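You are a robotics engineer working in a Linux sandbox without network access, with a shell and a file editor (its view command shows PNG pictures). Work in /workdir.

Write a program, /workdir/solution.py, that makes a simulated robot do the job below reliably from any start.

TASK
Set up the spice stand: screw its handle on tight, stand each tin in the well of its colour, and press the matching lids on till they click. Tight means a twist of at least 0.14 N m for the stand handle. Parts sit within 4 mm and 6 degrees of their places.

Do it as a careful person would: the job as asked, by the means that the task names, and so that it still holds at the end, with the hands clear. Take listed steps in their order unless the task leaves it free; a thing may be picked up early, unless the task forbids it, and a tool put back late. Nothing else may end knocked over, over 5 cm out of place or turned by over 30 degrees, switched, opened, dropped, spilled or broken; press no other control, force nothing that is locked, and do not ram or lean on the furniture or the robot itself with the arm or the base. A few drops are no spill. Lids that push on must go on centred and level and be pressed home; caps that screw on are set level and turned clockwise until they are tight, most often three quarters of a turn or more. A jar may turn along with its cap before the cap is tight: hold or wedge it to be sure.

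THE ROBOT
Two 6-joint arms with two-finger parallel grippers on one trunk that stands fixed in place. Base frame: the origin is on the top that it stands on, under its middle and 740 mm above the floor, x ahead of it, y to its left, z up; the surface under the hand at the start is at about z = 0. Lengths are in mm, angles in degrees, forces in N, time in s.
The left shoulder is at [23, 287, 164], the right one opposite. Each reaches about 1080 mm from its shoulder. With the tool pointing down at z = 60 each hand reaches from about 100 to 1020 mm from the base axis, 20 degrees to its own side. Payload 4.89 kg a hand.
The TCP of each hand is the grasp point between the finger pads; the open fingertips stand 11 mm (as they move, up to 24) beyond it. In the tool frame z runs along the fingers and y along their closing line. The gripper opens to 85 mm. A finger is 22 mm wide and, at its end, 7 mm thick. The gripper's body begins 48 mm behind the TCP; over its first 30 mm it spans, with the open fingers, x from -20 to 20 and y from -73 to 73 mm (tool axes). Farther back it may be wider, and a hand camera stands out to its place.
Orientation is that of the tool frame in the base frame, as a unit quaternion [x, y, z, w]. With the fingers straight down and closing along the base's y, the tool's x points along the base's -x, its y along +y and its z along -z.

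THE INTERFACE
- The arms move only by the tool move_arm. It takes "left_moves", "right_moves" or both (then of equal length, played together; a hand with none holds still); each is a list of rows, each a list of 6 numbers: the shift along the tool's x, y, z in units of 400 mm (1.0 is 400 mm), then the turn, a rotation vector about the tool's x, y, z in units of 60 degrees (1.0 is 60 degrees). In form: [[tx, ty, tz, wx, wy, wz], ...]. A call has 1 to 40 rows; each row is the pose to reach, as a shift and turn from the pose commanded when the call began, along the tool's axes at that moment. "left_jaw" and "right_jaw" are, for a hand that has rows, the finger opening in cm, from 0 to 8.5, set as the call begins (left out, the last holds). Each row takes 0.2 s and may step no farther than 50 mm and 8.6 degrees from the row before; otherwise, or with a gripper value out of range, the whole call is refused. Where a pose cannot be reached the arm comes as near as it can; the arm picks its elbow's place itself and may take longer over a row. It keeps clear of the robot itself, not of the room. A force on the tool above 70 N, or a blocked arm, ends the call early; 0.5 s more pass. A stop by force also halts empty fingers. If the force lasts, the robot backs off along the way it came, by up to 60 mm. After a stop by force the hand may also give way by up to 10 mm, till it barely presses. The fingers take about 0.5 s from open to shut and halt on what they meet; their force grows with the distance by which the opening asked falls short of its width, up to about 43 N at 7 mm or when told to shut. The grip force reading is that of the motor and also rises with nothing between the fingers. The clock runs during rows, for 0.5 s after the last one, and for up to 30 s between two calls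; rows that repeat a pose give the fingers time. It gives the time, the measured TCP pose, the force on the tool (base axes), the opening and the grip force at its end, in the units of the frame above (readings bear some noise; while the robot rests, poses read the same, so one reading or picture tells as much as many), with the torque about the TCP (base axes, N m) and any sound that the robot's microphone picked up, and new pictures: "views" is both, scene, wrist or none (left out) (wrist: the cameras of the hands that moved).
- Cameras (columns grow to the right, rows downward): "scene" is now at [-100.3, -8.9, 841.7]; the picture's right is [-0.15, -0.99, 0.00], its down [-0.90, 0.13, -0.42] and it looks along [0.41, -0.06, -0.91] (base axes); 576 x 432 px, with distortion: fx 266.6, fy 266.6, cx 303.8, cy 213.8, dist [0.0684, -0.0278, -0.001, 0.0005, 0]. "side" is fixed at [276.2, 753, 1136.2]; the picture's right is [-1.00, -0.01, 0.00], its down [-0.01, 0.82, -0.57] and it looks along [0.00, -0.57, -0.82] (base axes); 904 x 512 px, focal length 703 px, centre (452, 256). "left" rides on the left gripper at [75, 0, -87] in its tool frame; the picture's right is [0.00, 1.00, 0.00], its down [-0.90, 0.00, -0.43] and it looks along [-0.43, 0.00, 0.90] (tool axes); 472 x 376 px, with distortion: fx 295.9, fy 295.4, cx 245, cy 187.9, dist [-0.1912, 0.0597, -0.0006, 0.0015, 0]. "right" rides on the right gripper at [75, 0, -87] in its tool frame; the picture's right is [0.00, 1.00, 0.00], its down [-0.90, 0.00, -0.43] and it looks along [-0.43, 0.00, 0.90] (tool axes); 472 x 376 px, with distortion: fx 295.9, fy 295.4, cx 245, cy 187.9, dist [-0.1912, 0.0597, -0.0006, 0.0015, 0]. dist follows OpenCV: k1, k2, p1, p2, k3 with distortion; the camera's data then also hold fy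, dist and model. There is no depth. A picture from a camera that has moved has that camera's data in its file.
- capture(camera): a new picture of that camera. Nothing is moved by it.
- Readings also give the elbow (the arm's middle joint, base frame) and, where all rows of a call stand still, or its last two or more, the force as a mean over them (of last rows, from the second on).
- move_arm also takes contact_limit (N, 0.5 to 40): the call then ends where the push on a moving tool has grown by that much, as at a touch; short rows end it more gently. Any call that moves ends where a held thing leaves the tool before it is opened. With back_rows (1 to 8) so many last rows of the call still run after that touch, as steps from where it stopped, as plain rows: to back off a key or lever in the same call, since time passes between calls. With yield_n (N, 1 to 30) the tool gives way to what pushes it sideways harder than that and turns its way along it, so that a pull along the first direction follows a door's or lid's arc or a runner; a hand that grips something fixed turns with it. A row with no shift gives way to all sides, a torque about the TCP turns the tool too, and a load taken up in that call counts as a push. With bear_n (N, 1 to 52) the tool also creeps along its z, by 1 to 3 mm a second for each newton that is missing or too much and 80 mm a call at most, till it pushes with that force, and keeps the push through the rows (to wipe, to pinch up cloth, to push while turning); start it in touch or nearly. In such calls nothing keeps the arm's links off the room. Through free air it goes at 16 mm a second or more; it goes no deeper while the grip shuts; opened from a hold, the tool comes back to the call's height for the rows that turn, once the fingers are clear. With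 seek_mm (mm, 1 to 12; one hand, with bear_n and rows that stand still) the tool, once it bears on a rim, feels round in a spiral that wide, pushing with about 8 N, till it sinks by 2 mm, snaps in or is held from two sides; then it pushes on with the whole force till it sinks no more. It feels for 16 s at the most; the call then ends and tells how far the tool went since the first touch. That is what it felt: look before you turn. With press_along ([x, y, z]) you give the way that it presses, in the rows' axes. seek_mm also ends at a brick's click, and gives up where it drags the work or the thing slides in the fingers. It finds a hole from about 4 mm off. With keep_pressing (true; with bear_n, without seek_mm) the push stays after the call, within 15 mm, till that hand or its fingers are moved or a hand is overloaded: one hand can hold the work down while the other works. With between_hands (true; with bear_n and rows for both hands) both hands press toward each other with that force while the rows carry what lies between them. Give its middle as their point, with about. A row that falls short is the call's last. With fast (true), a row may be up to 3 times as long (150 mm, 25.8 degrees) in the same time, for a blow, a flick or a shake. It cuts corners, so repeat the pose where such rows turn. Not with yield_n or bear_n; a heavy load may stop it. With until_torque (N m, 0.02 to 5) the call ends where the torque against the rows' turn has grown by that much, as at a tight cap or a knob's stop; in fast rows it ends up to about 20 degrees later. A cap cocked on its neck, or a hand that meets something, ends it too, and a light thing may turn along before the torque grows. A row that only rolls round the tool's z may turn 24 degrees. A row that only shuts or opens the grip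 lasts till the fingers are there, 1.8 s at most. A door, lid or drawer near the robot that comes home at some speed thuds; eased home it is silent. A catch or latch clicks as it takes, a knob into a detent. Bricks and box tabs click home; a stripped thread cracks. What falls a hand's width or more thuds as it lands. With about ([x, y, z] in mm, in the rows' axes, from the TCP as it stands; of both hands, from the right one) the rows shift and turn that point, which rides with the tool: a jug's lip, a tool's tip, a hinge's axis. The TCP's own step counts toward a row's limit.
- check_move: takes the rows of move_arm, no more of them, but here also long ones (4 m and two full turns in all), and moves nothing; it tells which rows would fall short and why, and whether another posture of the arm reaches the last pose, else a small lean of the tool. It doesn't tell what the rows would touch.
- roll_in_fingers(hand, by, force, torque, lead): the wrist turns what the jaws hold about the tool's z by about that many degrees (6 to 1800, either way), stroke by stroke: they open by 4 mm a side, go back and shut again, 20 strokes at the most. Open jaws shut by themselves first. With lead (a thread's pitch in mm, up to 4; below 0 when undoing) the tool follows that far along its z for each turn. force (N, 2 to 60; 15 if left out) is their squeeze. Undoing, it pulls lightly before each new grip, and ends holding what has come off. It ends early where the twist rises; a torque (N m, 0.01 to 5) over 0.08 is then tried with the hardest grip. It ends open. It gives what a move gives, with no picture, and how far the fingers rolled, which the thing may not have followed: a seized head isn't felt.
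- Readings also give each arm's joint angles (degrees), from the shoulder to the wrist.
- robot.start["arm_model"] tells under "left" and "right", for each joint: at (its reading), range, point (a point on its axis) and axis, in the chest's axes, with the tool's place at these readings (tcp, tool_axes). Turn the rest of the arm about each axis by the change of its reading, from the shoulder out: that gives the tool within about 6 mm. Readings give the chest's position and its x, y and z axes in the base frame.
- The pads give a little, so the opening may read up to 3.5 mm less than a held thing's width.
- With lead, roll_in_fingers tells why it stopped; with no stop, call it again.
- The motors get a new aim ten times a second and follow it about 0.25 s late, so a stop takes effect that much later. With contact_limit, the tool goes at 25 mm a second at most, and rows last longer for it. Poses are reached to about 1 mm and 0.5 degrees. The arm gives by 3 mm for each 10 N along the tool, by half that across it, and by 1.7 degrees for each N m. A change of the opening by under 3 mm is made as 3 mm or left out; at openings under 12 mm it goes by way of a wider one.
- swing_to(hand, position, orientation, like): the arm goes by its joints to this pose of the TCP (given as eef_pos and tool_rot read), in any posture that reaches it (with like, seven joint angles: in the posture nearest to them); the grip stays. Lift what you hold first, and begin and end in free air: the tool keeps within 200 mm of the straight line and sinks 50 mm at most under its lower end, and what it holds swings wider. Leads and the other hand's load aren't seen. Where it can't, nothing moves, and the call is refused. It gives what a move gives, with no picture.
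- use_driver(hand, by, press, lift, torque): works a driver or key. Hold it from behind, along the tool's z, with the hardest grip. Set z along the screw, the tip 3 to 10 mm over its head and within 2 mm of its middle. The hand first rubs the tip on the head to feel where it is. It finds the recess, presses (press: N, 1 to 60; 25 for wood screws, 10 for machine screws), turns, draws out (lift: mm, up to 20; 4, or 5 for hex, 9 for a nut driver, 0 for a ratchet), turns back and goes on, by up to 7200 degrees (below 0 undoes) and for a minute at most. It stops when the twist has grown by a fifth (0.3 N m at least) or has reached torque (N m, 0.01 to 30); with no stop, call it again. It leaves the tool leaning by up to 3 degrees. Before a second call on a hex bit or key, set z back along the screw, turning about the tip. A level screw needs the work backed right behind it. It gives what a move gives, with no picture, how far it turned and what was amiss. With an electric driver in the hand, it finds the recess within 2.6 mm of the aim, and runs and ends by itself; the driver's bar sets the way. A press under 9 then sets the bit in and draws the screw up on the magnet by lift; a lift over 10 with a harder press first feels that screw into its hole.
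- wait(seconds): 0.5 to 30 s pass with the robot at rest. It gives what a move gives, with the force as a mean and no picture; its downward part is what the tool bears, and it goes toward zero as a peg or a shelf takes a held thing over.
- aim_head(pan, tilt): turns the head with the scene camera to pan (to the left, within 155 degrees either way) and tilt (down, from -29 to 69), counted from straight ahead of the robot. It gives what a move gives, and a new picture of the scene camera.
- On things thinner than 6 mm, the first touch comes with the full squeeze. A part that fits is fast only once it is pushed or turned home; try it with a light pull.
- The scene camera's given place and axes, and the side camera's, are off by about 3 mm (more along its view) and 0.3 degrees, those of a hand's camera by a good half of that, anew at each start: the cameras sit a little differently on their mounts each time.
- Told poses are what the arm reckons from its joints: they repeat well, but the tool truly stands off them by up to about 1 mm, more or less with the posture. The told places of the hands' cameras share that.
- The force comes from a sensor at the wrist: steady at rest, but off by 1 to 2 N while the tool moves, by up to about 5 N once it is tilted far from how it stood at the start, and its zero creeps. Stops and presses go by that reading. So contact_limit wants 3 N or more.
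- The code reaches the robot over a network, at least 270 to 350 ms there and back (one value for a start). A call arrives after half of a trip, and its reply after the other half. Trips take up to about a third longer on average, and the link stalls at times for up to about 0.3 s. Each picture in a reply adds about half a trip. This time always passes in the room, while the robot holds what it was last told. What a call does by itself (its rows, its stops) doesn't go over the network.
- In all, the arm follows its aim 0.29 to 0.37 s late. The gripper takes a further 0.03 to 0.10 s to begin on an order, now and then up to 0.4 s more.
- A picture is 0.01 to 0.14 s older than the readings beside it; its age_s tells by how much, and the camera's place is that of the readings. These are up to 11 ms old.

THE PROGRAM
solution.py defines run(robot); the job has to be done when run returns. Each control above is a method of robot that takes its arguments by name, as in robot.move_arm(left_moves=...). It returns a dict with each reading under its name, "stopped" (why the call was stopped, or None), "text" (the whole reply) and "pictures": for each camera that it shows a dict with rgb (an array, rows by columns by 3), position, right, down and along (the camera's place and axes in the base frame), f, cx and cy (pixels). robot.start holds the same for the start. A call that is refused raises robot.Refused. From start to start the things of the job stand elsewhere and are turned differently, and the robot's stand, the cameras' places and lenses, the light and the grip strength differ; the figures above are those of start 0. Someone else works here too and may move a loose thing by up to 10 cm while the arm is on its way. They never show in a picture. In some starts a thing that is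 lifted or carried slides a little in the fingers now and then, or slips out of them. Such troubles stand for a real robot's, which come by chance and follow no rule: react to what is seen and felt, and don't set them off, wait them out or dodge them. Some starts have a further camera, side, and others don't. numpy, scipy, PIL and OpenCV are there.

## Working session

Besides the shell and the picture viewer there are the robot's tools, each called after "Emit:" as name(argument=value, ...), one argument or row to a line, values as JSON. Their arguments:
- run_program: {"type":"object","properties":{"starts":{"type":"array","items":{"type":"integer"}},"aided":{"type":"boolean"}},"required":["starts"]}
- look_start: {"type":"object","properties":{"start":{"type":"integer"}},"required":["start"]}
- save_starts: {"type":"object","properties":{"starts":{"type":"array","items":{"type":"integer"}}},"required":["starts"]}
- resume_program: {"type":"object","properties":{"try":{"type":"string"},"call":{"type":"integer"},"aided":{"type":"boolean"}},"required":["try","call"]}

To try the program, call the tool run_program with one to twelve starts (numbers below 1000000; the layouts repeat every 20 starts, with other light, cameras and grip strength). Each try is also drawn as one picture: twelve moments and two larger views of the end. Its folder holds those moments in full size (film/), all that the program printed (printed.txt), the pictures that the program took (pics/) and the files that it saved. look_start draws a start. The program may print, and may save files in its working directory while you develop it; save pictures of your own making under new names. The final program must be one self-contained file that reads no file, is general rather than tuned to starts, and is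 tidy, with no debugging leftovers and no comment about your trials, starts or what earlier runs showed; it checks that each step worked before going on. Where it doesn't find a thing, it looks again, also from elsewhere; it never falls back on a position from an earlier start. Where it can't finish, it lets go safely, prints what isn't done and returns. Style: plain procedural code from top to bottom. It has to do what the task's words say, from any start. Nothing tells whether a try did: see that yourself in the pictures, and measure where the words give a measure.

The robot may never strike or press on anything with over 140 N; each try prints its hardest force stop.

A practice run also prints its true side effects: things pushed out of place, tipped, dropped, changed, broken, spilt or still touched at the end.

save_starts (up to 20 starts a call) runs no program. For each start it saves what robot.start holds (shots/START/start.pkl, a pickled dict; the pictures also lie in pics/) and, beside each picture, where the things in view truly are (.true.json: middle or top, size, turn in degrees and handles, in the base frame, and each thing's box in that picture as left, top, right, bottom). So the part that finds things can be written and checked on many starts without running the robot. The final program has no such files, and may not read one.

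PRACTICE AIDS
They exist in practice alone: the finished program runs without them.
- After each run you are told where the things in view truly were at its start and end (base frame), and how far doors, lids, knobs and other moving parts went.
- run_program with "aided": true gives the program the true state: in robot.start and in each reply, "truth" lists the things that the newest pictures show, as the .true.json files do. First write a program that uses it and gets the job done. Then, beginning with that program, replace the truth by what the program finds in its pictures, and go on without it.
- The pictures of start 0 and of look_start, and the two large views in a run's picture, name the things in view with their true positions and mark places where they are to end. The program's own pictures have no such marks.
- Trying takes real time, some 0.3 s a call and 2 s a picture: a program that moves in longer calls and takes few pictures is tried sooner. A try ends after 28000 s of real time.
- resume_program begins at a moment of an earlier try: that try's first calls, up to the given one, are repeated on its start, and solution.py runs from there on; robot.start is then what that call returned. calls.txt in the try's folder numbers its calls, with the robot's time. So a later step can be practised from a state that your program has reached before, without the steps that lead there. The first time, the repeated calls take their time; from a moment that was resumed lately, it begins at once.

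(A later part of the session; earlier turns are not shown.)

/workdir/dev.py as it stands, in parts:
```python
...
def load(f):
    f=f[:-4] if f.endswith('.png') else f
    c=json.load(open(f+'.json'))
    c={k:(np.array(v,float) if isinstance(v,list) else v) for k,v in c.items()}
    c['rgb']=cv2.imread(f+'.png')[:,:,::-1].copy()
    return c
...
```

View /workdir/v/s137_end.png

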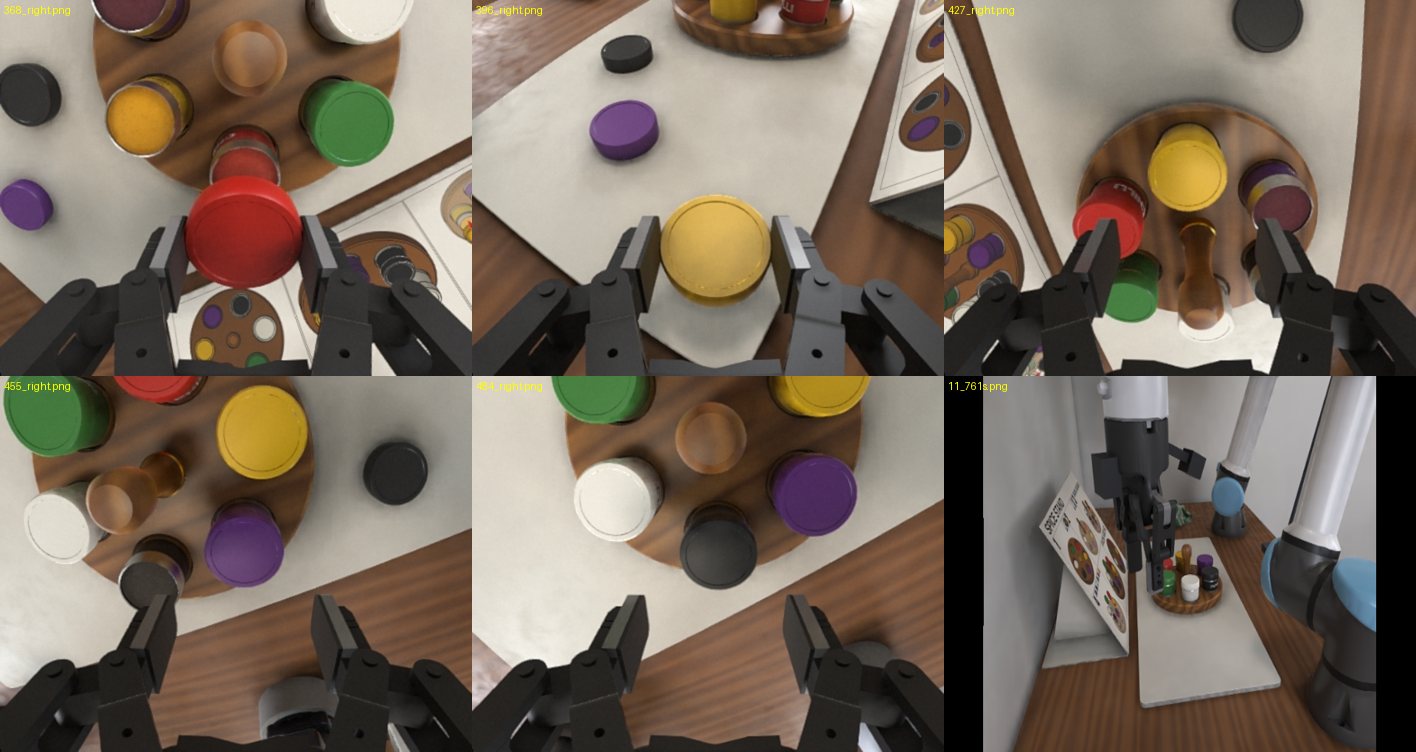

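Emit:
run_program(
  starts=[144,145,146,147,148,149,150,151,152,154,156,158],
  aided=false,
)

```text
start 144: the program ran to its end; ended at 906 s after 455 calls; force stops 0; side effects: none; picture: runs/040_start144/film.png
truly, at the start (base frame, mm): spice stand middle [313.0, 103.0, 30.0], turned -90.0 degrees; yellow spice tin middle [334.0, 389.0, 36.0], turned 177.0 degrees; red spice tin middle [244.0, 257.0, 36.0], turned -16.0 degrees; green spice tin middle [424.0, 390.0, 36.0], turned -151.0 degrees; white spice tin middle [173.0, 360.0, 36.0], turned -103.0 degrees; black spice tin middle [448.0, 250.0, 36.0], turned -4.0 degrees; purple spice tin middle [343.0, 283.0, 36.0], turned 150.0 degrees; yellow tin lid middle [214.0, -174.0, 17.0], turned -39.0 degrees; red tin lid middle [467.0, -204.0, 16.0], turned 140.0 degrees; green tin lid middle [313.0, -62.0, 17.0], turned 90.0 degrees; white tin lid middle [437.0, -63.0, 17.0], turned 54.0 degrees; black tin lid middle [204.0, -73.0, 17.0], turned -54.0 degrees; purple tin lid middle [360.0, -154.0, 17.0], turned 135.0 degrees; stand handle middle [295.0, -235.0, 22.0], turned -10.0 degrees; spice stand leaflet middle [587.0, 100.0, 133.0], turned -89.0 degrees; white prep board middle [313.0, 103.0, 5.0], turned -90.0 degrees
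truly, at the end (base frame, mm): spice stand middle [313.0, 103.0, 30.0], turned -90.0 degrees; yellow spice tin middle [312.0, 31.0, 48.0], turned 75.0 degrees; red spice tin middle [376.0, 68.0, 48.0], turned -65.0 degrees; green spice tin middle [375.0, 138.0, 48.0], turned -143.0 degrees; white spice tin middle [313.0, 175.0, 48.0], turned -146.0 degrees; black spice tin middle [251.0, 139.0, 48.0], turned 100.0 degrees; purple spice tin middle [250.0, 67.0, 48.0], turned 55.0 degrees; yellow tin lid middle [312.0, 31.0, 70.0], turned -39.0 degrees; red tin lid middle [376.0, 68.0, 70.0], turned -117.0 degrees; green tin lid middle [375.0, 138.0, 70.0], turned 40.0 degrees; white tin lid middle [313.0, 175.0, 70.0], turned 115.0 degrees; black tin lid middle [251.0, 139.0, 70.0], turned -108.0 degrees; purple tin lid middle [250.0, 67.0, 70.0], turned 81.0 degrees; stand handle middle [313.0, 103.0, 83.0], turned -67.0 degrees; green napkin middle [302.0, -449.0, 19.0], its own corners [[308.0, -465.0, 1.0], [396.0, -296.0, 6.0], [252.0, -385.0, 1.0], [271.0, -583.0, 1.0]], 28% lying open; spice stand leaflet middle [587.0, 100.0, 133.0], turned -89.0 degrees
All done.

start 145: the program ran to its end; ended at 858 s after 460 calls; force stops 0; side effects: none; picture: runs/040_start145/film.png
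truly, at the start (base frame, mm): spice stand middle [313.0, 3.0, 30.0], turned -90.0 degrees; yellow spice tin middle [360.0, 352.0, 36.0], turned -82.0 degrees; red spice tin middle [210.0, 202.0, 36.0], turned -128.0 degrees; green spice tin middle [330.0, 268.0, 36.0], turned -174.0 degrees; white spice tin middle [140.0, 308.0, 26.0], turned 84.0 degrees; black spice tin middle [432.0, 173.0, 36.0], turned 118.0 degrees; purple spice tin middle [303.0, 161.0, 36.0], turned 27.0 degrees; yellow tin lid middle [384.0, -313.0, 17.0], turned 42.0 degrees; red tin lid middle [281.0, -342.0, 17.0], turned 161.0 degrees; green tin lid middle [348.0, -170.0, 17.0], turned -143.0 degrees; white tin lid middle [441.0, -163.0, 17.0], turned 175.0 degrees; black tin lid middle [199.0, -158.0, 17.0], turned -62.0 degrees; purple tin lid middle [470.0, -297.0, 15.0], turned 35.0 degrees; stand handle middle [376.0, -237.0, 25.0], turned 33.0 degrees; spice stand leaflet middle [583.0, 3.0, 133.0], turned -90.0 degrees
truly, at the end (base frame, mm): spice stand middle [312.0, 3.0, 30.0], turned -90.0 degrees; yellow spice tin middle [312.0, -70.0, 48.0], turned 168.0 degrees; red spice tin middle [375.0, -33.0, 48.0], turned -159.0 degrees; green spice tin middle [376.0, 38.0, 48.0], turned 170.0 degrees; white spice tin middle [313.0, 76.0, 48.0], turned -159.0 degrees; black spice tin middle [250.0, 39.0, 48.0], turned 94.0 degrees; purple spice tin middle [250.0, -33.0, 48.0], turned -55.0 degrees; yellow tin lid middle [312.0, -70.0, 70.0], turned 82.0 degrees; red tin lid middle [375.0, -33.0, 70.0], turned -179.0 degrees; green tin lid middle [376.0, 38.0, 70.0], turned -173.0 degrees; white tin lid middle [313.0, 76.0, 70.0], turned -115.0 degrees; black tin lid middle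 [250.0, 39.0, 70.0], turned -53.0 degrees; purple tin lid middle [250.0, -33.0, 70.0], turned -11.0 degrees; stand handle middle [312.0, 3.0, 83.0], turned -42.0 degrees; green napkin middle [288.0, -564.0, 23.0], its own corners [[303.0, -567.0, 1.0], [321.0, -460.0, 1.0], [256.0, -495.0, 14.0], [271.0, -683.0, 1.0]], 23% lying open
All done.

start 146: the program ran to its end; ended at 751 s after 405 calls; force stops 0; side effects: none; picture: runs/040_start146/film.png
truly, at the start (base frame, mm): spice stand middle [341.0, -8.0, 30.0], turned -177.0 degrees; yellow spice tin middle [379.0, 369.0, 32.0], turned 131.0 degrees; red spice tin middle [211.0, 159.0, 36.0], turned 80.0 degrees; green spice tin middle [315.0, 251.0, 36.0], turned 71.0 degrees; white spice tin middle [126.0, 238.0, 26.0], turned -36.0 degrees; black spice tin middle [405.0, 213.0, 36.0], turned -75.0 degrees; purple spice tin middle [300.0, 173.0, 36.0], turned -127.0 degrees; yellow tin lid middle [331.0, -243.0, 17.0], turned -65.0 degrees; red tin lid middle [470.0, -258.0, 15.0], turned -98.0 degrees; green tin lid middle [313.0, -162.0, 17.0], turned 90.0 degrees; white tin lid middle [403.0, -162.0, 17.0], turned 90.0 degrees; black tin lid middle [156.0, -128.0, 15.0], turned 16.0 degrees; purple tin lid middle [300.0, -330.0, 17.0], turned 153.0 degrees; stand handle middle [407.0, -324.0, 25.0], turned -26.0 degrees; spice stand leaflet middle [579.0, 68.0, 133.0], turned -89.0 degrees; white prep board middle [313.0, 3.0, 5.0], turned -90.0 degrees
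truly, at the end (base frame, mm): spice stand middle [341.0, -8.0, 30.0], turned -177.0 degrees; yellow spice tin middle [269.0, -12.0, 48.0], turned 21.0 degrees; red spice tin middle [308.0, -73.0, 48.0], turned 6.0 degrees; green spice tin middle [381.0, -70.0, 48.0], turned -34.0 degrees; white spice tin middle [413.0, -4.0, 48.0], turned -74.0 degrees; black spice tin middle [374.0, 55.0, 48.0], turned -120.0 degrees; purple spice tin middle [302.0, 51.0, 48.0], turned -52.0 degrees; yellow tin lid middle [269.0, -12.0, 70.0], turned -97.0 degrees; red tin lid middle [308.0, -73.0, 70.0], turned -40.0 degrees; green tin lid middle [381.0, -70.0, 70.0], turned 101.0 degrees; white tin lid middle [413.0, -4.0, 70.0], turned -146.0 degrees; black tin lid middle [374.0, 55.0, 70.0], turned 74.0 degrees; purple tin lid middle [302.0, 51.0, 70.0], turned 148.0 degrees; stand handle middle [341.0, -8.0, 83.0], turned -174.0 degrees; green napkin middle [288.0, -564.0, 23.0], its own corners [[303.0, -567.0, 1.0], [321.0, -460.0, 1.0], [256.0, -495.0, 14.0], [271.0, -683.0, 1.0]], 23% lying open
All done.

start 147: the program ran to its end; ended at 888 s after 468 calls; force stops 0; side effects: none; picture: runs/040_start147/film.png
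truly, at the start (base frame, mm): spice stand middle [363.0, 3.0, 30.0], turned -90.0 degrees; yellow spice tin middle [368.0, 327.0, 36.0], turned 80.0 degrees; red spice tin middle [262.0, 206.0, 36.0], turned -154.0 degrees; green spice tin middle [479.0, 294.0, 36.0], turned -23.0 degrees; white spice tin middle [195.0, 304.0, 31.0], turned 78.0 degrees; black spice tin middle [475.0, 222.0, 36.0], turned -75.0 degrees; purple spice tin middle [363.0, 183.0, 36.0], turned -90.0 degrees; yellow tin lid middle [209.0, -183.0, 16.0], turned -96.0 degrees; red tin lid middle [512.0, -277.0, 17.0], turned 71.0 degrees; green tin lid middle [377.0, -166.0, 17.0], turned 142.0 degrees; white tin lid middle [482.0, -144.0, 17.0], turned -175.0 degrees; black tin lid middle [297.0, -151.0, 17.0], turned 90.0 degrees; purple tin lid middle [363.0, -244.0, 17.0], turned 90.0 degrees; stand handle middle [329.0, -310.0, 25.0], turned 57.0 degrees; spice stand leaflet middle [633.0, 13.0, 133.0], turned -91.0 degrees; white prep board middle [363.0, 3.0, 5.0], turned -90.0 degrees
truly, at the end (base frame, mm): spice stand middle [362.0, 2.0, 30.0], turned -91.0 degrees; yellow spice tin middle [361.0, -71.0, 48.0], turned -16.0 degrees; red spice tin middle [424.0, -36.0, 48.0], turned 169.0 degrees; green spice tin middle [426.0, 37.0, 48.0], turned 16.0 degrees; white spice tin middle [364.0, 74.0, 48.0], turned 9.0 degrees; black spice tin middle [300.0, 39.0, 48.0], turned -102.0 degrees; purple spice tin middle [299.0, -32.0, 48.0], turned -174.0 degrees; yellow tin lid middle [361.0, -71.0, 70.0], turned -16.0 degrees; red tin lid middle [424.0, -36.0, 70.0], turned 107.0 degrees; green tin lid middle [426.0, 37.0, 70.0], turned 175.0 degrees; white tin lid middle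 [364.0, 74.0, 70.0], turned -106.0 degrees; black tin lid middle [300.0, 39.0, 70.0], turned 32.0 degrees; purple tin lid middle [299.0, -32.0, 70.0], turned 106.0 degrees; stand handle middle [362.0, 2.0, 83.0], turned -8.0 degrees; green napkin middle [338.0, -564.0, 23.0], its own corners [[353.0, -567.0, 1.0], [371.0, -460.0, 1.0], [306.0, -495.0, 14.0], [321.0, -683.0, 1.0]], 23% lying open
All done.

start 148: the program ran to its end; ended at 944 s after 539 calls; force stops 0; side effects: none; picture: runs/040_start148/film.png
truly, at the start (base frame, mm): spice stand middle [362.0, -58.0, 30.0], turned -90.0 degrees; yellow spice tin middle [353.0, 253.0, 36.0], turned -131.0 degrees; red spice tin middle [296.0, 101.0, 36.0], turned 86.0 degrees; green spice tin middle [481.0, 222.0, 36.0], turned -67.0 degrees; white spice tin middle [269.0, 311.0, 31.0], turned 118.0 degrees; black spice tin middle [468.0, 97.0, 36.0], turned 90.0 degrees; purple spice tin middle [387.0, 125.0, 36.0], turned -120.0 degrees; yellow tin lid middle [302.0, -393.0, 17.0], turned -169.0 degrees; red tin lid middle [508.0, -335.0, 17.0], turned 15.0 degrees; green tin lid middle [382.0, -212.0, 17.0], turned -83.0 degrees; white tin lid middle [454.0, -223.0, 17.0], turned 90.0 degrees; black tin lid middle [274.0, -224.0, 17.0], turned 90.0 degrees; purple tin lid middle [342.0, -302.0, 17.0], turned 43.0 degrees; stand handle middle [442.0, -404.0, 22.0], turned -68.0 degrees; spice stand leaflet middle [633.0, -47.0, 133.0], turned -90.0 degrees; white prep board middle [362.0, -58.0, 5.0], turned -90.0 degrees
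truly, at the end (base frame, mm): spice stand middle [361.0, -60.0, 30.0], turned -91.0 degrees; yellow spice tin middle [361.0, -131.0, 48.0], turned 135.0 degrees; red spice tin middle [423.0, -95.0, 48.0], turned 45.0 degrees; green spice tin middle [424.0, -24.0, 48.0], turned -86.0 degrees; white spice tin middle [363.0, 13.0, 48.0], turned -83.0 degrees; black spice tin middle [300.0, -22.0, 48.0], turned 10.0 degrees; purple spice tin middle [298.0, -95.0, 48.0], turned 131.0 degrees; yellow tin lid middle [361.0, -131.0, 70.0], turned 168.0 degrees; red tin lid middle [423.0, -95.0, 70.0], turned -13.0 degrees; green tin lid middle [424.0, -24.0, 70.0], turned -128.0 degrees; white tin lid middle [363.0, 13.0, 70.0], turned 160.0 degrees; black tin lid middle [300.0, -22.0, 70.0], turned 46.0 degrees; purple tin lid middle [298.0, -95.0, 70.0], turned 67.0 degrees; stand handle middle [361.0, -60.0, 83.0], turned -41.0 degrees; green napkin middle [338.0, -614.0, 23.0], its own corners [[353.0, -617.0, 1.0], [371.0, -510.0, 1.0], [306.0, -545.0, 14.0], [321.0, -733.0, 1.0]], 23% lying open
The white tin has slipped out of the fingers.
The white tin is not in place yet.
The yellow tin has slipped out of the fingers.
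The black tin has slipped out of the fingers.
The black tin is not in place yet.
All done.

start 149: the program ran to its end; ended at 787 s after 444 calls; force stops 0; side effects: none; picture: runs/040_start149/film.png
truly, at the start (base frame, mm): spice stand middle [358.0, 43.0, 30.0], turned -90.0 degrees; yellow spice tin middle [533.0, 316.0, 31.0], turned -69.0 degrees; red spice tin middle [162.0, 219.0, 23.0], turned -88.0 degrees; green spice tin middle [361.0, 312.0, 36.0], turned -69.0 degrees; white spice tin middle [293.0, 416.0, 31.0], turned -72.0 degrees; black spice tin middle [475.0, 228.0, 36.0], turned 55.0 degrees; purple spice tin middle [378.0, 203.0, 36.0], turned 105.0 degrees; yellow tin lid middle [290.0, -165.0, 17.0], turned -12.0 degrees; red tin lid middle [447.0, -204.0, 17.0], turned 90.0 degrees; green tin lid middle [380.0, -124.0, 17.0], turned 46.0 degrees; white tin lid middle [467.0, -131.0, 17.0], turned -65.0 degrees; black tin lid middle [482.0, -291.0, 17.0], turned 14.0 degrees; purple tin lid middle [334.0, -280.0, 17.0], turned 41.0 degrees; stand handle middle [603.0, -247.0, 15.0], turned -28.0 degrees; spice stand leaflet middle [633.0, 53.0, 133.0], turned -90.0 degrees; white prep board middle [358.0, 43.0, 5.0], turned -90.0 degrees
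truly, at the end (base frame, mm): spice stand middle [357.0, 44.0, 30.0], turned -91.0 degrees; yellow spice tin middle [358.0, -29.0, 48.0], turned -174.0 degrees; red spice tin middle [420.0, 7.0, 48.0], turned 82.0 degrees; green spice tin middle [421.0, 79.0, 48.0], turned -138.0 degrees; white spice tin middle [359.0, 116.0, 48.0], turned -117.0 degrees; black spice tin middle [297.0, 80.0, 48.0], turned 154.0 degrees; purple spice tin middle [294.0, 9.0, 48.0], turned 19.0 degrees; yellow tin lid middle [358.0, -29.0, 70.0], turned 66.0 degrees; red tin lid middle [420.0, 7.0, 70.0], turned 58.0 degrees; green tin lid middle [421.0, 79.0, 70.0], turned 43.0 degrees; white tin lid middle [359.0, 116.0, 70.0], turned -6.0 degrees; black tin lid middle [297.0, 80.0, 70.0], turned -44.0 degrees; purple tin lid middle [294.0, 9.0, 70.0], turned 60.0 degrees; stand handle middle [357.0, 44.0, 83.0], turned 129.0 degrees; green napkin middle [338.0, -514.0, 23.0], its own corners [[353.0, -517.0, 1.0], [371.0, -410.0, 1.0], [306.0, -445.0, 14.0], [321.0, -633.0, 1.0]], 23% lying open
All done.

start 150: the program ran to its end; ended at 854 s after 462 calls; force stops 0; side effects: none; picture: runs/040_start150/film.png
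truly, at the start (base frame, mm): spice stand middle [399.0, -51.0, 30.0], turned -84.0 degrees; yellow spice tin middle [360.0, 277.0, 36.0], turned -140.0 degrees; red spice tin middle [244.0, 140.0, 36.0], turned 129.0 degrees; green spice tin middle [501.0, 259.0, 36.0], turned 99.0 degrees; white spice tin middle [216.0, 235.0, 36.0], turned 61.0 degrees; black spice tin middle [453.0, 133.0, 36.0], turned -72.0 degrees; purple spice tin middle [363.0, 133.0, 36.0], turned -90.0 degrees; yellow tin lid middle [273.0, -294.0, 17.0], turned 90.0 degrees; red tin lid middle [499.0, -348.0, 17.0], turned -95.0 degrees; green tin lid middle [382.0, -246.0, 17.0], turned 178.0 degrees; white tin lid middle [453.0, -212.0, 17.0], turned 90.0 degrees; black tin lid middle [203.0, -245.0, 14.0], turned -170.0 degrees; purple tin lid middle [308.0, -363.0, 17.0], turned 83.0 degrees; stand handle middle [366.0, -415.0, 15.0], turned -3.0 degrees; spice stand leaflet middle [638.0, -57.0, 133.0], turned -91.0 degrees; white prep board middle [363.0, -47.0, 5.0], turned -90.0 degrees
truly, at the end (base frame, mm): spice stand middle [399.0, -51.0, 30.0], turned -84.0 degrees; yellow spice tin middle [406.0, -124.0, 48.0], turned 135.0 degrees; red spice tin middle [466.0, -81.0, 48.0], turned 82.0 degrees; green spice tin middle [457.0, -9.0, 48.0], turned 111.0 degrees; white spice tin middle [392.0, 22.0, 48.0], turned 89.0 degrees; black spice tin middle [334.0, -21.0, 48.0], turned -150.0 degrees; purple spice tin middle [340.0, -93.0, 48.0], turned -163.0 degrees; yellow tin lid middle [406.0, -124.0, 70.0], turned 71.0 degrees; red tin lid middle [466.0, -81.0, 70.0], turned -109.0 degrees; green tin lid middle [457.0, -9.0, 70.0], turned 135.0 degrees; white tin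 lid middle [392.0, 22.0, 70.0], turned -159.0 degrees; black tin lid middle [334.0, -21.0, 70.0], turned 139.0 degrees; purple tin lid middle [340.0, -93.0, 70.0], turned -171.0 degrees; stand handle middle [399.0, -51.0, 83.0], turned 176.0 degrees; green napkin middle [338.0, -614.0, 23.0], its own corners [[353.0, -617.0, 1.0], [371.0, -510.0, 1.0], [306.0, -545.0, 14.0], [321.0, -733.0, 1.0]], 23% lying open
All done.

start 151: the program ran to its end; ended at 825 s after 441 calls; force stops 0; side effects: none; picture: runs/040_start151/film.png
truly, at the start (base frame, mm): spice stand middle [309.0, 16.0, 30.0], turned -171.0 degrees; yellow spice tin middle [398.0, 369.0, 32.0], turned 167.0 degrees; red spice tin middle [287.0, 300.0, 36.0], turned 37.0 degrees; green spice tin middle [484.0, 283.0, 31.0], turned -43.0 degrees; white spice tin middle [176.0, 337.0, 36.0], turned -14.0 degrees; black spice tin middle [411.0, 181.0, 36.0], turned 104.0 degrees; purple spice tin middle [313.0, 183.0, 36.0], turned -90.0 degrees; yellow tin lid middle [283.0, -345.0, 17.0], turned -18.0 degrees; red tin lid middle [329.0, -253.0, 17.0], turned -60.0 degrees; green tin lid middle [313.0, -162.0, 17.0], turned 90.0 degrees; white tin lid middle [430.0, -168.0, 17.0], turned -45.0 degrees; black tin lid middle [191.0, -155.0, 17.0], turned -114.0 degrees; purple tin lid middle [452.0, -309.0, 17.0], turned -90.0 degrees; stand handle middle [232.0, -244.0, 25.0], turned 104.0 degrees; spice stand leaflet middle [583.0, 9.0, 133.0], turned -89.0 degrees; white prep board middle [313.0, 3.0, 5.0], turned -90.0 degrees
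truly, at the end (base frame, mm): spice stand middle [309.0, 15.0, 30.0], turned -172.0 degrees; yellow spice tin middle [237.0, 4.0, 48.0], turned 64.0 degrees; red spice tin middle [282.0, -53.0, 48.0], turned -67.0 degrees; green spice tin middle [355.0, -41.0, 48.0], turned -81.0 degrees; white spice tin middle [381.0, 25.0, 48.0], turned -13.0 degrees; black spice tin middle [336.0, 81.0, 48.0], turned 44.0 degrees; purple spice tin middle [265.0, 71.0, 48.0], turned -15.0 degrees; yellow tin lid middle [237.0, 4.0, 70.0], turned 48.0 degrees; red tin lid middle [282.0, -53.0, 70.0], turned -79.0 degrees; green tin lid middle [355.0, -41.0, 70.0], turned 41.0 degrees; white tin lid middle [381.0, 25.0, 70.0], turned -58.0 degrees; black tin lid middle [336.0, 81.0, 70.0], turned -104.0 degrees; purple tin lid middle [265.0, 71.0, 70.0], turned -15.0 degrees; stand handle middle [309.0, 15.0, 83.0], turned -20.0 degrees; green napkin middle [288.0, -564.0, 23.0], its own corners [[303.0, -567.0, 1.0], [321.0, -460.0, 1.0], [256.0, -495.0, 14.0], [271.0, -683.0, 1.0]], 23% lying open
All done.

start 152: the program ran to its end; ended at 798 s after 427 calls; force stops 0; side effects: none; picture: runs/040_start152/film.png
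truly, at the start (base frame, mm): spice stand middle [363.0, 53.0, 30.0], turned -90.0 degrees; yellow spice tin middle [431.0, 402.0, 36.0], turned 137.0 degrees; red spice tin middle [332.0, 418.0, 32.0], turned 133.0 degrees; green spice tin middle [541.0, 314.0, 26.0], turned 104.0 degrees; white spice tin middle [196.0, 365.0, 32.0], turned 69.0 degrees; black spice tin middle [462.0, 213.0, 36.0], turned 137.0 degrees; purple spice tin middle [363.0, 233.0, 36.0], turned -90.0 degrees; yellow tin lid middle [476.0, -189.0, 17.0], turned -155.0 degrees; red tin lid middle [455.0, -302.0, 16.0], turned -49.0 degrees; green tin lid middle [363.0, -112.0, 17.0], turned 90.0 degrees; white tin lid middle [453.0, -112.0, 17.0], turned 90.0 degrees; black tin lid middle [378.0, -204.0, 17.0], turned -6.0 degrees; purple tin lid middle [336.0, -306.0, 15.0], turned -30.0 degrees; stand handle middle [208.0, -80.0, 22.0], turned -132.0 degrees; spice stand leaflet middle [633.0, 53.0, 133.0], turned -90.0 degrees; white prep board middle [363.0, 53.0, 5.0], turned -90.0 degrees
truly, at the end (base frame, mm): spice stand middle [363.0, 52.0, 30.0], turned -93.0 degrees; yellow spice tin middle [358.0, -21.0, 48.0], turned 46.0 degrees; red spice tin middle [423.0, 11.0, 48.0], turned 148.0 degrees; green spice tin middle [427.0, 84.0, 48.0], turned 0.0 degrees; white spice tin middle [368.0, 123.0, 48.0], turned -46.0 degrees; black spice tin middle [302.0, 91.0, 48.0], turned 119.0 degrees; purple spice tin middle [297.0, 20.0, 48.0], turned 177.0 degrees; yellow tin lid middle [358.0, -21.0, 70.0], turned 164.0 degrees; red tin lid middle [423.0, 11.0, 70.0], turned 0.0 degrees; green tin lid middle [427.0, 84.0, 70.0], turned 176.0 degrees; white tin lid middle [368.0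, 123.0, 70.0], turned 121.0 degrees; black tin lid middle [302.0, 91.0, 70.0], turned -42.0 degrees; purple tin lid middle [297.0, 20.0, 70.0], turned 85.0 degrees; stand handle middle [363.0, 52.0, 83.0], turned -18.0 degrees; green napkin middle [338.0, -514.0, 23.0], its own corners [[353.0, -517.0, 1.0], [371.0, -410.0, 1.0], [306.0, -445.0, 14.0], [321.0, -633.0, 1.0]], 23% lying open
All done.

start 154: the program ran to its end; ended at 880 s after 492 calls; force stops 0; side effects: none; picture: runs/040_start154/film.png
truly, at the start (base frame, mm): spice stand middle [363.0, -47.0, 30.0], turned -90.0 degrees; yellow spice tin middle [416.0, 206.0, 36.0], turned -55.0 degrees; red spice tin middle [335.0, 353.0, 23.0], turned 175.0 degrees; green spice tin middle [562.0, 251.0, 23.0], turned -99.0 degrees; white spice tin middle [176.0, 191.0, 26.0], turned 157.0 degrees; black spice tin middle [438.0, 120.0, 36.0], turned -36.0 degrees; purple spice tin middle [346.0, 128.0, 36.0], turned 58.0 degrees; yellow tin lid middle [273.0, -294.0, 17.0], turned 90.0 degrees; red tin lid middle [474.0, -342.0, 17.0], turned -102.0 degrees; green tin lid middle [373.0, -212.0, 17.0], turned 23.0 degrees; white tin lid middle [480.0, -217.0, 17.0], turned -45.0 degrees; black tin lid middle [256.0, -203.0, 17.0], turned 63.0 degrees; purple tin lid middle [382.0, -366.0, 17.0], turned -5.0 degrees; stand handle middle [302.0, -368.0, 25.0], turned -138.0 degrees; spice stand leaflet middle [633.0, -122.0, 133.0], turned -90.0 degrees; white prep board middle [363.0, -47.0, 5.0], turned -90.0 degrees
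truly, at the end (base frame, mm): spice stand middle [362.0, -47.0, 30.0], turned -90.0 degrees; yellow spice tin middle [363.0, -120.0, 48.0], turned -147.0 degrees; red spice tin middle [425.0, -84.0, 48.0], turned -62.0 degrees; green spice tin middle [426.0, -12.0, 48.0], turned 160.0 degrees; white spice tin middle [364.0, 25.0, 48.0], turned 137.0 degrees; black spice tin middle [300.0, -11.0, 48.0], turned -108.0 degrees; purple spice tin middle [300.0, -83.0, 48.0], turned -18.0 degrees; yellow tin lid middle [363.0, -120.0, 70.0], turned 48.0 degrees; red tin lid middle [425.0, -84.0, 70.0], turned -121.0 degrees; green tin lid middle [426.0, -12.0, 70.0], turned -20.0 degrees; white tin lid middle [364.0, 25.0, 70.0], turned 40.0 degrees; black tin lid middle [300.0, -11.0, 70.0], turned 27.0 degrees; purple tin lid middle [300.0, -83.0, 70.0], turned 35.0 degrees; stand handle middle [362.0, -47.0, 83.0], turned -54.0 degrees; green napkin middle [338.0, -614.0, 23.0], its own corners [[353.0, -617.0, 1.0], [371.0, -510.0, 1.0], [306.0, -545.0, 14.0], [321.0, -733.0, 1.0]], 23% lying open; spice stand leaflet middle [633.0, -122.0, 133.0], turned -90.0 degrees
All done.

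start 156: the program ran to its end; ended at 864 s after 471 calls; force stops 0; side effects: none; picture: runs/040_start156/film.png
truly, at the start (base frame, mm): spice stand middle [311.0, 1.0, 30.0], turned -89.0 degrees; yellow spice tin middle [319.0, 397.0, 23.0], turned 174.0 degrees; red spice tin middle [185.0, 176.0, 36.0], turned -121.0 degrees; green spice tin middle [507.0, 306.0, 23.0], turned -93.0 degrees; white spice tin middle [185.0, 255.0, 36.0], turned -72.0 degrees; black spice tin middle [429.0, 162.0, 36.0], turned -160.0 degrees; purple spice tin middle [308.0, 181.0, 36.0], turned -89.0 degrees; yellow tin lid middle [365.0, -274.0, 17.0], turned 99.0 degrees; red tin lid middle [455.0, -257.0, 17.0], turned 132.0 degrees; green tin lid middle [313.0, -164.0, 17.0], turned 91.0 degrees; white tin lid middle [403.0, -163.0, 17.0], turned 91.0 degrees; black tin lid middle [359.0, -356.0, 15.0], turned -25.0 degrees; purple tin lid middle [450.0, -349.0, 14.0], turned -101.0 degrees; stand handle middle [289.0, -247.0, 25.0], turned -21.0 degrees; spice stand leaflet middle [583.0, 3.0, 133.0], turned -90.0 degrees
truly, at the end (base frame, mm): spice stand middle [311.0, 1.0, 30.0], turned -90.0 degrees; yellow spice tin middle [311.0, -71.0, 48.0], turned -86.0 degrees; red spice tin middle [374.0, -35.0, 48.0], turned -155.0 degrees; green spice tin middle [374.0, 38.0, 48.0], turned -105.0 degrees; white spice tin middle [310.0, 73.0, 48.0], turned -69.0 degrees; black spice tin middle [247.0, 37.0, 48.0], turned 130.0 degrees; purple spice tin middle [248.0, -36.0, 48.0], turned -179.0 degrees; yellow tin lid middle [311.0, -71.0, 70.0], turned 63.0 degrees; red tin lid middle [374.0, -35.0, 70.0], turned -98.0 degrees; green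 tin lid middle [374.0, 38.0, 70.0], turned 60.0 degrees; white tin lid middle [310.0, 73.0, 70.0], turned 168.0 degrees; black tin lid middle [247.0, 37.0, 70.0], turned -152.0 degrees; purple tin lid middle [248.0, -36.0, 70.0], turned -29.0 degrees; stand handle middle [311.0, 1.0, 83.0], turned 103.0 degrees; green napkin middle [288.0, -564.0, 23.0], its own corners [[303.0, -567.0, 1.0], [321.0, -460.0, 1.0], [256.0, -495.0, 14.0], [271.0, -683.0, 1.0]], 23% lying open
All done.

start 158: the program ran to its end; ended at 918 s after 508 calls; force stops 0; side effects: none; picture: runs/040_start158/film.png
truly, at the start (base frame, mm): spice stand middle [313.0, -47.0, 30.0], turned -90.0 degrees; yellow spice tin middle [354.0, 320.0, 32.0], turned 132.0 degrees; red spice tin middle [113.0, 115.0, 23.0], turned 91.0 degrees; green spice tin middle [460.0, 211.0, 36.0], turned -116.0 degrees; white spice tin middle [113.0, 247.0, 23.0], turned 88.0 degrees; black spice tin middle [390.0, 116.0, 36.0], turned 23.0 degrees; purple spice tin middle [313.0, 133.0, 36.0], turned -90.0 degrees; yellow tin lid middle [223.0, -294.0, 17.0], turned 90.0 degrees; red tin lid middle [470.0, -299.0, 15.0], turned -11.0 degrees; green tin lid middle [327.0, -256.0, 17.0], turned -20.0 degrees; white tin lid middle [403.0, -212.0, 17.0], turned 90.0 degrees; black tin lid middle [223.0, -212.0, 17.0], turned 90.0 degrees; purple tin lid middle [294.0, -368.0, 17.0], turned 22.0 degrees; stand handle middle [411.0, -394.0, 22.0], turned -52.0 degrees; spice stand leaflet middle [583.0, -47.0, 133.0], turned -90.0 degrees; white prep board middle [313.0, -47.0, 5.0], turned -90.0 degrees
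truly, at the end (base frame, mm): spice stand middle [313.0, -47.0, 30.0], turned -90.0 degrees; yellow spice tin middle [313.0, -117.0, 48.0], turned 89.0 degrees; red spice tin middle [376.0, -82.0, 48.0], turned 37.0 degrees; green spice tin middle [376.0, -10.0, 48.0], turned -110.0 degrees; white spice tin middle [313.0, 25.0, 48.0], turned 98.0 degrees; black spice tin middle [251.0, -10.0, 48.0], turned -34.0 degrees; purple spice tin middle [251.0, -84.0, 48.0], turned -110.0 degrees; yellow tin lid middle [313.0, -117.0, 70.0], turned -30.0 degrees; red tin lid middle [376.0, -82.0, 70.0], turned 24.0 degrees; green tin lid middle [376.0, -10.0, 70.0], turned -41.0 degrees; white tin lid middle [313.0, 25.0, 70.0], turned -178.0 degrees; black tin lid middle [251.0, -10.0, 70.0], turned 40.0 degrees; purple tin lid middle [251.0, -84.0, 70.0], turned 21.0 degrees; stand handle middle [313.0, -47.0, 83.0], turned -39.0 degrees; green napkin middle [288.0, -614.0, 23.0], its own corners [[303.0, -617.0, 1.0], [321.0, -510.0, 1.0], [256.0, -545.0, 14.0], [271.0, -733.0, 1.0]], 23% lying open; spice stand leaflet middle [583.0, -47.0, 133.0], turned -90.0 degrees
All done.
```

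```bash
cd /workdir; for r in runs/040_*; do echo -n "$r: "; awk '$4=="roll_in_fingers"{if(n&&$1-last>1) printf "(%d moves between) ", $1-last-1; n++; last=$1} $4=="capture" && last && !done {done=1; print n " rolls, " $1-last-4 " steps"}' $r/calls.txt; done; python3 - <<'E'
from PIL import Image, ImageDraw
import glob,os,json
d='runs/040_start144/'
fs=sorted([f for f in glob.glob(d+'pics/*_right.png')],key=lambda f:int(os.path.basename(f).split('_')[0]))
for f in fs:
    j=json.load(open(f[:-4]+'.json')); print(os.path.basename(f)[:3],[round(x) for x in j['position']],end='; ')
E
```

```text
runs/040_start144: 5 rolls, 3 steps
runs/040_start145: 5 rolls, 4 steps
runs/040_start146: 5 rolls, 3 steps
runs/040_start147: 5 rolls, 2 steps
runs/040_start148: 5 rolls, 4 steps
runs/040_start149: 5 rolls, 9 steps
runs/040_start150: 5 rolls, 2 steps
runs/040_start151: 5 rolls, 2 steps
runs/040_start152: 5 rolls, 4 steps
runs/040_start154: 5 rolls, 8 steps
runs/040_start156: 5 rolls, 5 steps
runs/040_start158: 5 rolls, 10 steps
000 [484, -39, 391]; 021 [330, -329, 414]; 025 [239, -289, 460]; 028 [279, -68, 440]; 032 [313, 190, 252]; 036 [227, 103, 251]; 039 [313, 18, 252]; 062 [255, -87, 142]; 067 [349, -168, 132]; 069 [348, -186, 100]; 076 [343, -204, 98]; 081 [391, -307, 213]; 092 [274, -274, 251]; 094 [271, -273, 213]; 100 [271, -273, 206]; 105 [266, 44, 280]; 107 [266, 46, 235]; 111 [267, 46, 216]; 130 [248, 61, 278]; 305 [372, -97, 195]; 307 [373, -99, 158]; 313 [372, -98, 151]; 317 [313, 101, 239]; 319 [314, 101, 194]; 323 [313, 101, 174]; 328 [313, 100, 246]; 335 [289, -131, 196]; 337 [287, -130, 158]; 342 [288, -130, 150]; 347 [311, 102, 239]; 349 [311, 102, 193]; 353 [312, 103, 182]; 358 [311, 103, 238]; 360 [309, 103, 193]; 365 [310, 104, 174]; 369 [310, 104, 246]; 376 [465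, -214, 210]; 378 [450, -214, 174]; 383 [438, -214, 168]; 388 [388, -5, 239]; 390 [386, -5, 194]; 394 [387, -5, 178]; 399 [389, -5, 237]; 401 [389, -4, 192]; 406 [389, -4, 173]; 410 [389, -4, 245]; 417 [218, -249, 196]; 419 [214, -246, 159]; 424 [215, -246, 151]; 428 [312, -44, 240]; 430 [312, -44, 194]; 435 [313, -42, 174]; 439 [313, -43, 246]; 446 [334, -222, 195]; 448 [335, -222, 158]; 454 [335, -223, 150]; 458 [180, 38, 238]; 460 [182, 37, 193]; 464 [182, 38, 174]; 468 [181, 37, 246]; 475 [134, -96, 196]; 478 [134, -96, 158]; 483 [133, -95, 150]; 487 [184, 178, 238]; 489 [186, 178, 193]; 493 [186, 178, 173]; 497 [186, 178, 245]; 
```

View /workdir/runs/040_start144/film.png

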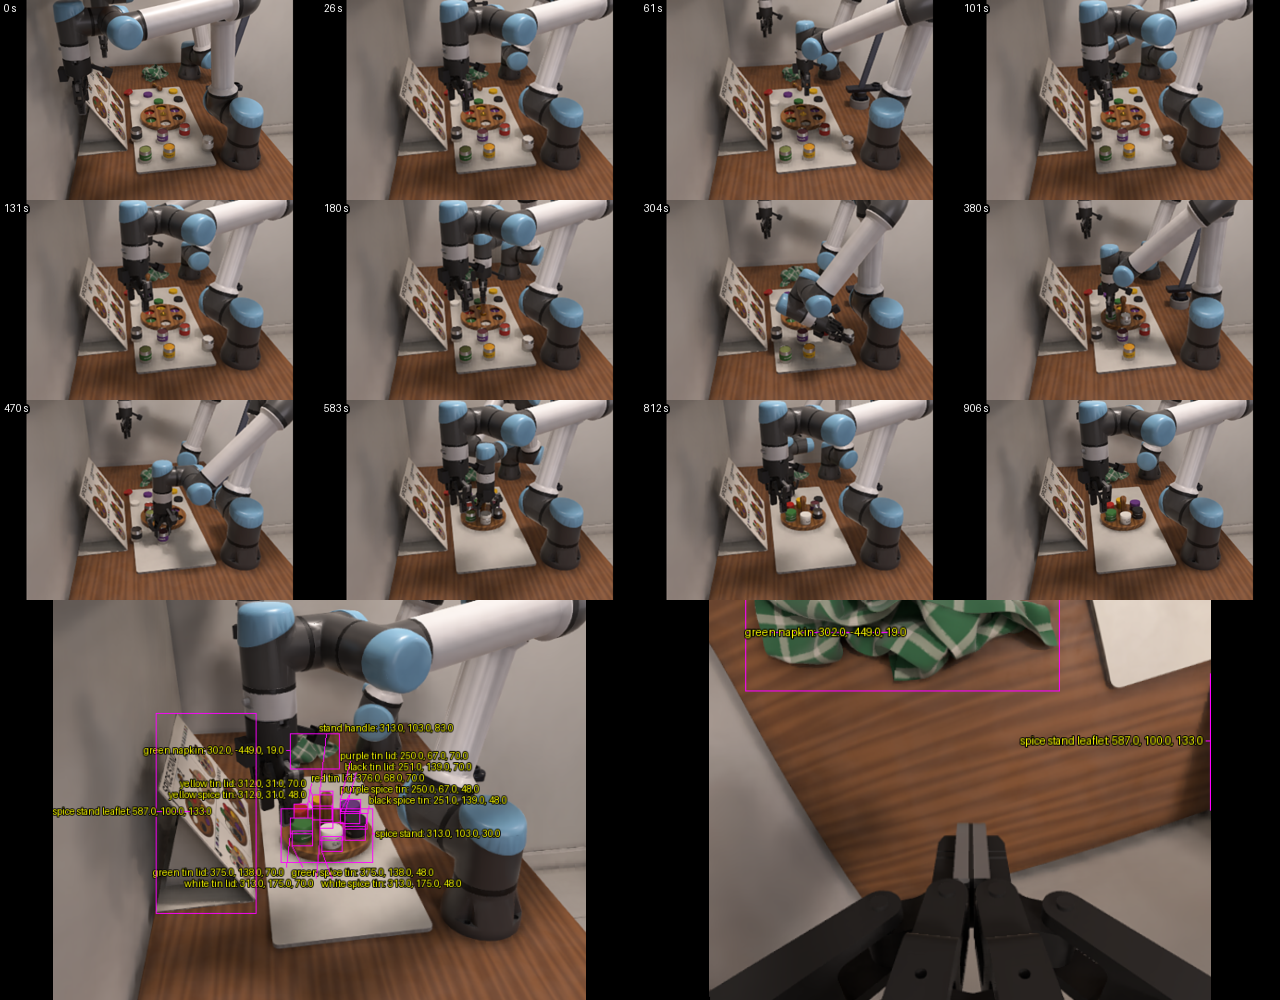

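```bash
cd /workdir && python3 - <<'E'
from PIL import Image, ImageDraw
import glob,os
d='runs/040_start144/pics/'
ns=[21,25,62,67,69,76,81,92]
W,H=472,376
im=Image.new('RGB',(W*4,H*3))
fs=[d+f'{n:03d}_right.png' for n in ns]+sorted(glob.glob('runs/040_start144/film/*.png'))[2:6]
for i,f in enumerate(fs):
    p=Image.open(f).convert('RGB')
    if 'film' in f:
        w,h=p.size; p=p.crop((w*.25,h*.15,w*.7,h*.6))
    p=p.resize((W,H)); ImageDraw.Draw(p).text((4,4),os.path.basename(f),fill='yellow'); im.paste(p,((i%4)*W,(i//4)*H))
im.save('v/s144.png')
E
sed -n 44,85p runs/040_start144/calls.txt | awk '{printf "%s %s %s | ", $1,$2,$4}'; sed -n 86,136p src/20_arm.py; sed -n 195,212p src/35_find.py
```

```text
44 65.3 capture | 45 83.1 check_move | 46 86.6 move_arm | 47 86.9 check_move | 48 87.3 check_move | 49 90.6 move_arm | 50 91.0 capture | 51 95.5 check_move | 52 96.0 check_move | 53 98.2 move_arm | 54 98.6 capture | 55 100.8 move_arm | 56 101.2 capture | 57 103.2 move_arm | 58 105.9 move_arm | 59 107.5 move_arm | 60 109.0 move_arm | 61 109.4 capture | 62 110.2 check_move | 63 110.6 check_move | 64 115.3 move_arm | 65 115.6 capture | 66 117.8 move_arm | 67 119.7 move_arm | 68 122.5 move_arm | 69 124.4 move_arm | 70 126.0 move_arm | 71 126.7 check_move | 72 127.0 check_move | 73 130.9 move_arm | 74 131.2 capture | 75 133.7 move_arm | 76 134.1 capture | 77 136.5 move_arm | 78 139.2 move_arm | 79 141.6 move_arm | 80 143.1 move_arm | 81 143.5 capture | 82 144.3 check_move | 83 144.7 check_move | 84 148.2 move_arm | 85 148.6 capture |     return spot @ turn(Y, 180)


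def fixed_rods(job):
    """The camera post between the arms, and whatever else was seen lying about."""
    post = [rod((0, 0, 0), (0, 0, 70), 56, 8), rod((-70, 0, 105), (60, 0, 105), 0, 45), rod((-10, 0, 110), (-160, 0, 850), 0, 45)]
    return post + job['clutter']


def stand_rods(job, coat=0.0):
    at = job['stand']['at']
    return [rod(at, at + STAND_HEIGHT * Z, STAND_RADIUS, coat), rod(at, at + STUD_HEIGHT * Z, 4, coat)]


def clearance(job, hand, poses, opening, skip=(), other=None):
    """The least room that the arm has at each of the poses; below 0 it is too near something or can't get there."""
    poses = np.asarray(poses)
    joints = joints_for(hand, poses)
    room = joint_room(joints)
    good = np.flatnonzero(room > -40)
    things = fixed_rods(job) + (stand_rods(job, 2) if job['stand'] and 'stand' not in skip else [])
    things += [r for name, part in job['parts'].items() if name not in skip for r in part_rods(part, 3)]
    other = arm_rods(OTHER[hand], tool_pose(job, OTHER[hand]) if other is None else other)
    other[:, 8] += 15
    things = np.vstack(things + [other])
    load = job['load'][hand]
    own = hand_balls(opening) if load is None else np.vstack([hand_balls(opening), part_balls(load)])
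    for k in range(0, len(good), 200):
        chunk = good[k:k + 200]
        links = arm_chain(hand, joints[chunk])[1]
        outer = links[:, 2:]
        spine = outer[..., None, :3] + outer[..., None, 3:6] * outer[..., None, 6:7] * np.linspace(-1, 1, 5)[:, None]
        points = np.concatenate([apply(poses[chunk], own[:, :3]), spine.reshape(len(chunk), -1, 3)], 1)
        radii = np.r_[own[:, 3], np.repeat(outer[0, :, 8], 5)]
        x, y, z = np.moveaxis(points - job['board']['at'], -1, 0)
        low, high = points.min((0, 1)), points.max((0, 1))
        near = np.linalg.norm(things[:, :3] - things[:, :3].clip(low, high), axis=1) < things[:, 6:].sum(1) + 80
        near[0] = True
        gaps = np.minimum.reduce([gap_to_rods(points, things[near]), gap_to_leaflet(job['leaflet'], points) - 8,
                                  345 - x, y + 750, np.maximum(70 - x, 648 - z)]) - radii
        beyond = np.r_[:len(own), len(own) + 20:len(radii)]
        gaps[:, beyond] = np.minimum(gaps[:, beyond], gap_to_rods(points[:, beyond], links[:, :3]) - radii[beyond] - 10)
        gaps[:, :len(own)] = np.minimum(gaps[:, :len(own)], gap_to_rods(points[:, :len(own)], links[:, :1]) - own[:, 3] - 32)
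        gaps[:, :len(own)] = np.minimum(gaps[:, :len(own)], gap_to_rods(points[:, :len(own)], links[:, 4:5]) - own[:, 3] - 10)
        above = np.minimum(z, np.maximum(z - BOARD_TOP, gap_to_board(job['board'], points))) - radii * np.where(radii > 12, 1.2, 1)
        above[:, len(hand_balls(opening)):len(own)] += 4
        above = above.min(-1) - 1.5
        room[chunk] = np.minimum.reduce([room[chunk], gaps.min(-1), np.where(above < 0, above, 999)])
    return room


def greenness(view):
    rgb = cv2.GaussianBlur(view['rgb'], (0, 0), 1) / view['white']
    return rgb[..., 1] > 1.12 * rgb[..., 0]


def find_cloth(job, views):
    """The napkin, as upright rods to keep clear of."""
    green, cells = plan_map(job, views, greenness, 15)
    area = cv2.morphologyEx(((green > 0.35) & (gap_to_board(job['board'], cells) > 0)).astype(np.uint8), cv2.MORPH_CLOSE, disc(16))
    _, labels, stats, _ = cv2.connectedComponentsWithStats(area)
    area = area * (stats[labels, cv2.CC_STAT_AREA] * CELL ** 2 > 6000)
    depth, rods = cv2.distanceTransform(area, cv2.DIST_L2, 5) * CELL, []
    while depth.max() > 6:
        at, radius = cells.reshape(-1, 3)[depth.argmax()], depth.max()
        rods.append(rod(at, at + Z * min(20 + 1.5 * radius, 80), radius + 2))
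        depth[np.linalg.norm(cells - at, axis=-1) < radius + 8] = 0
    return rods
```

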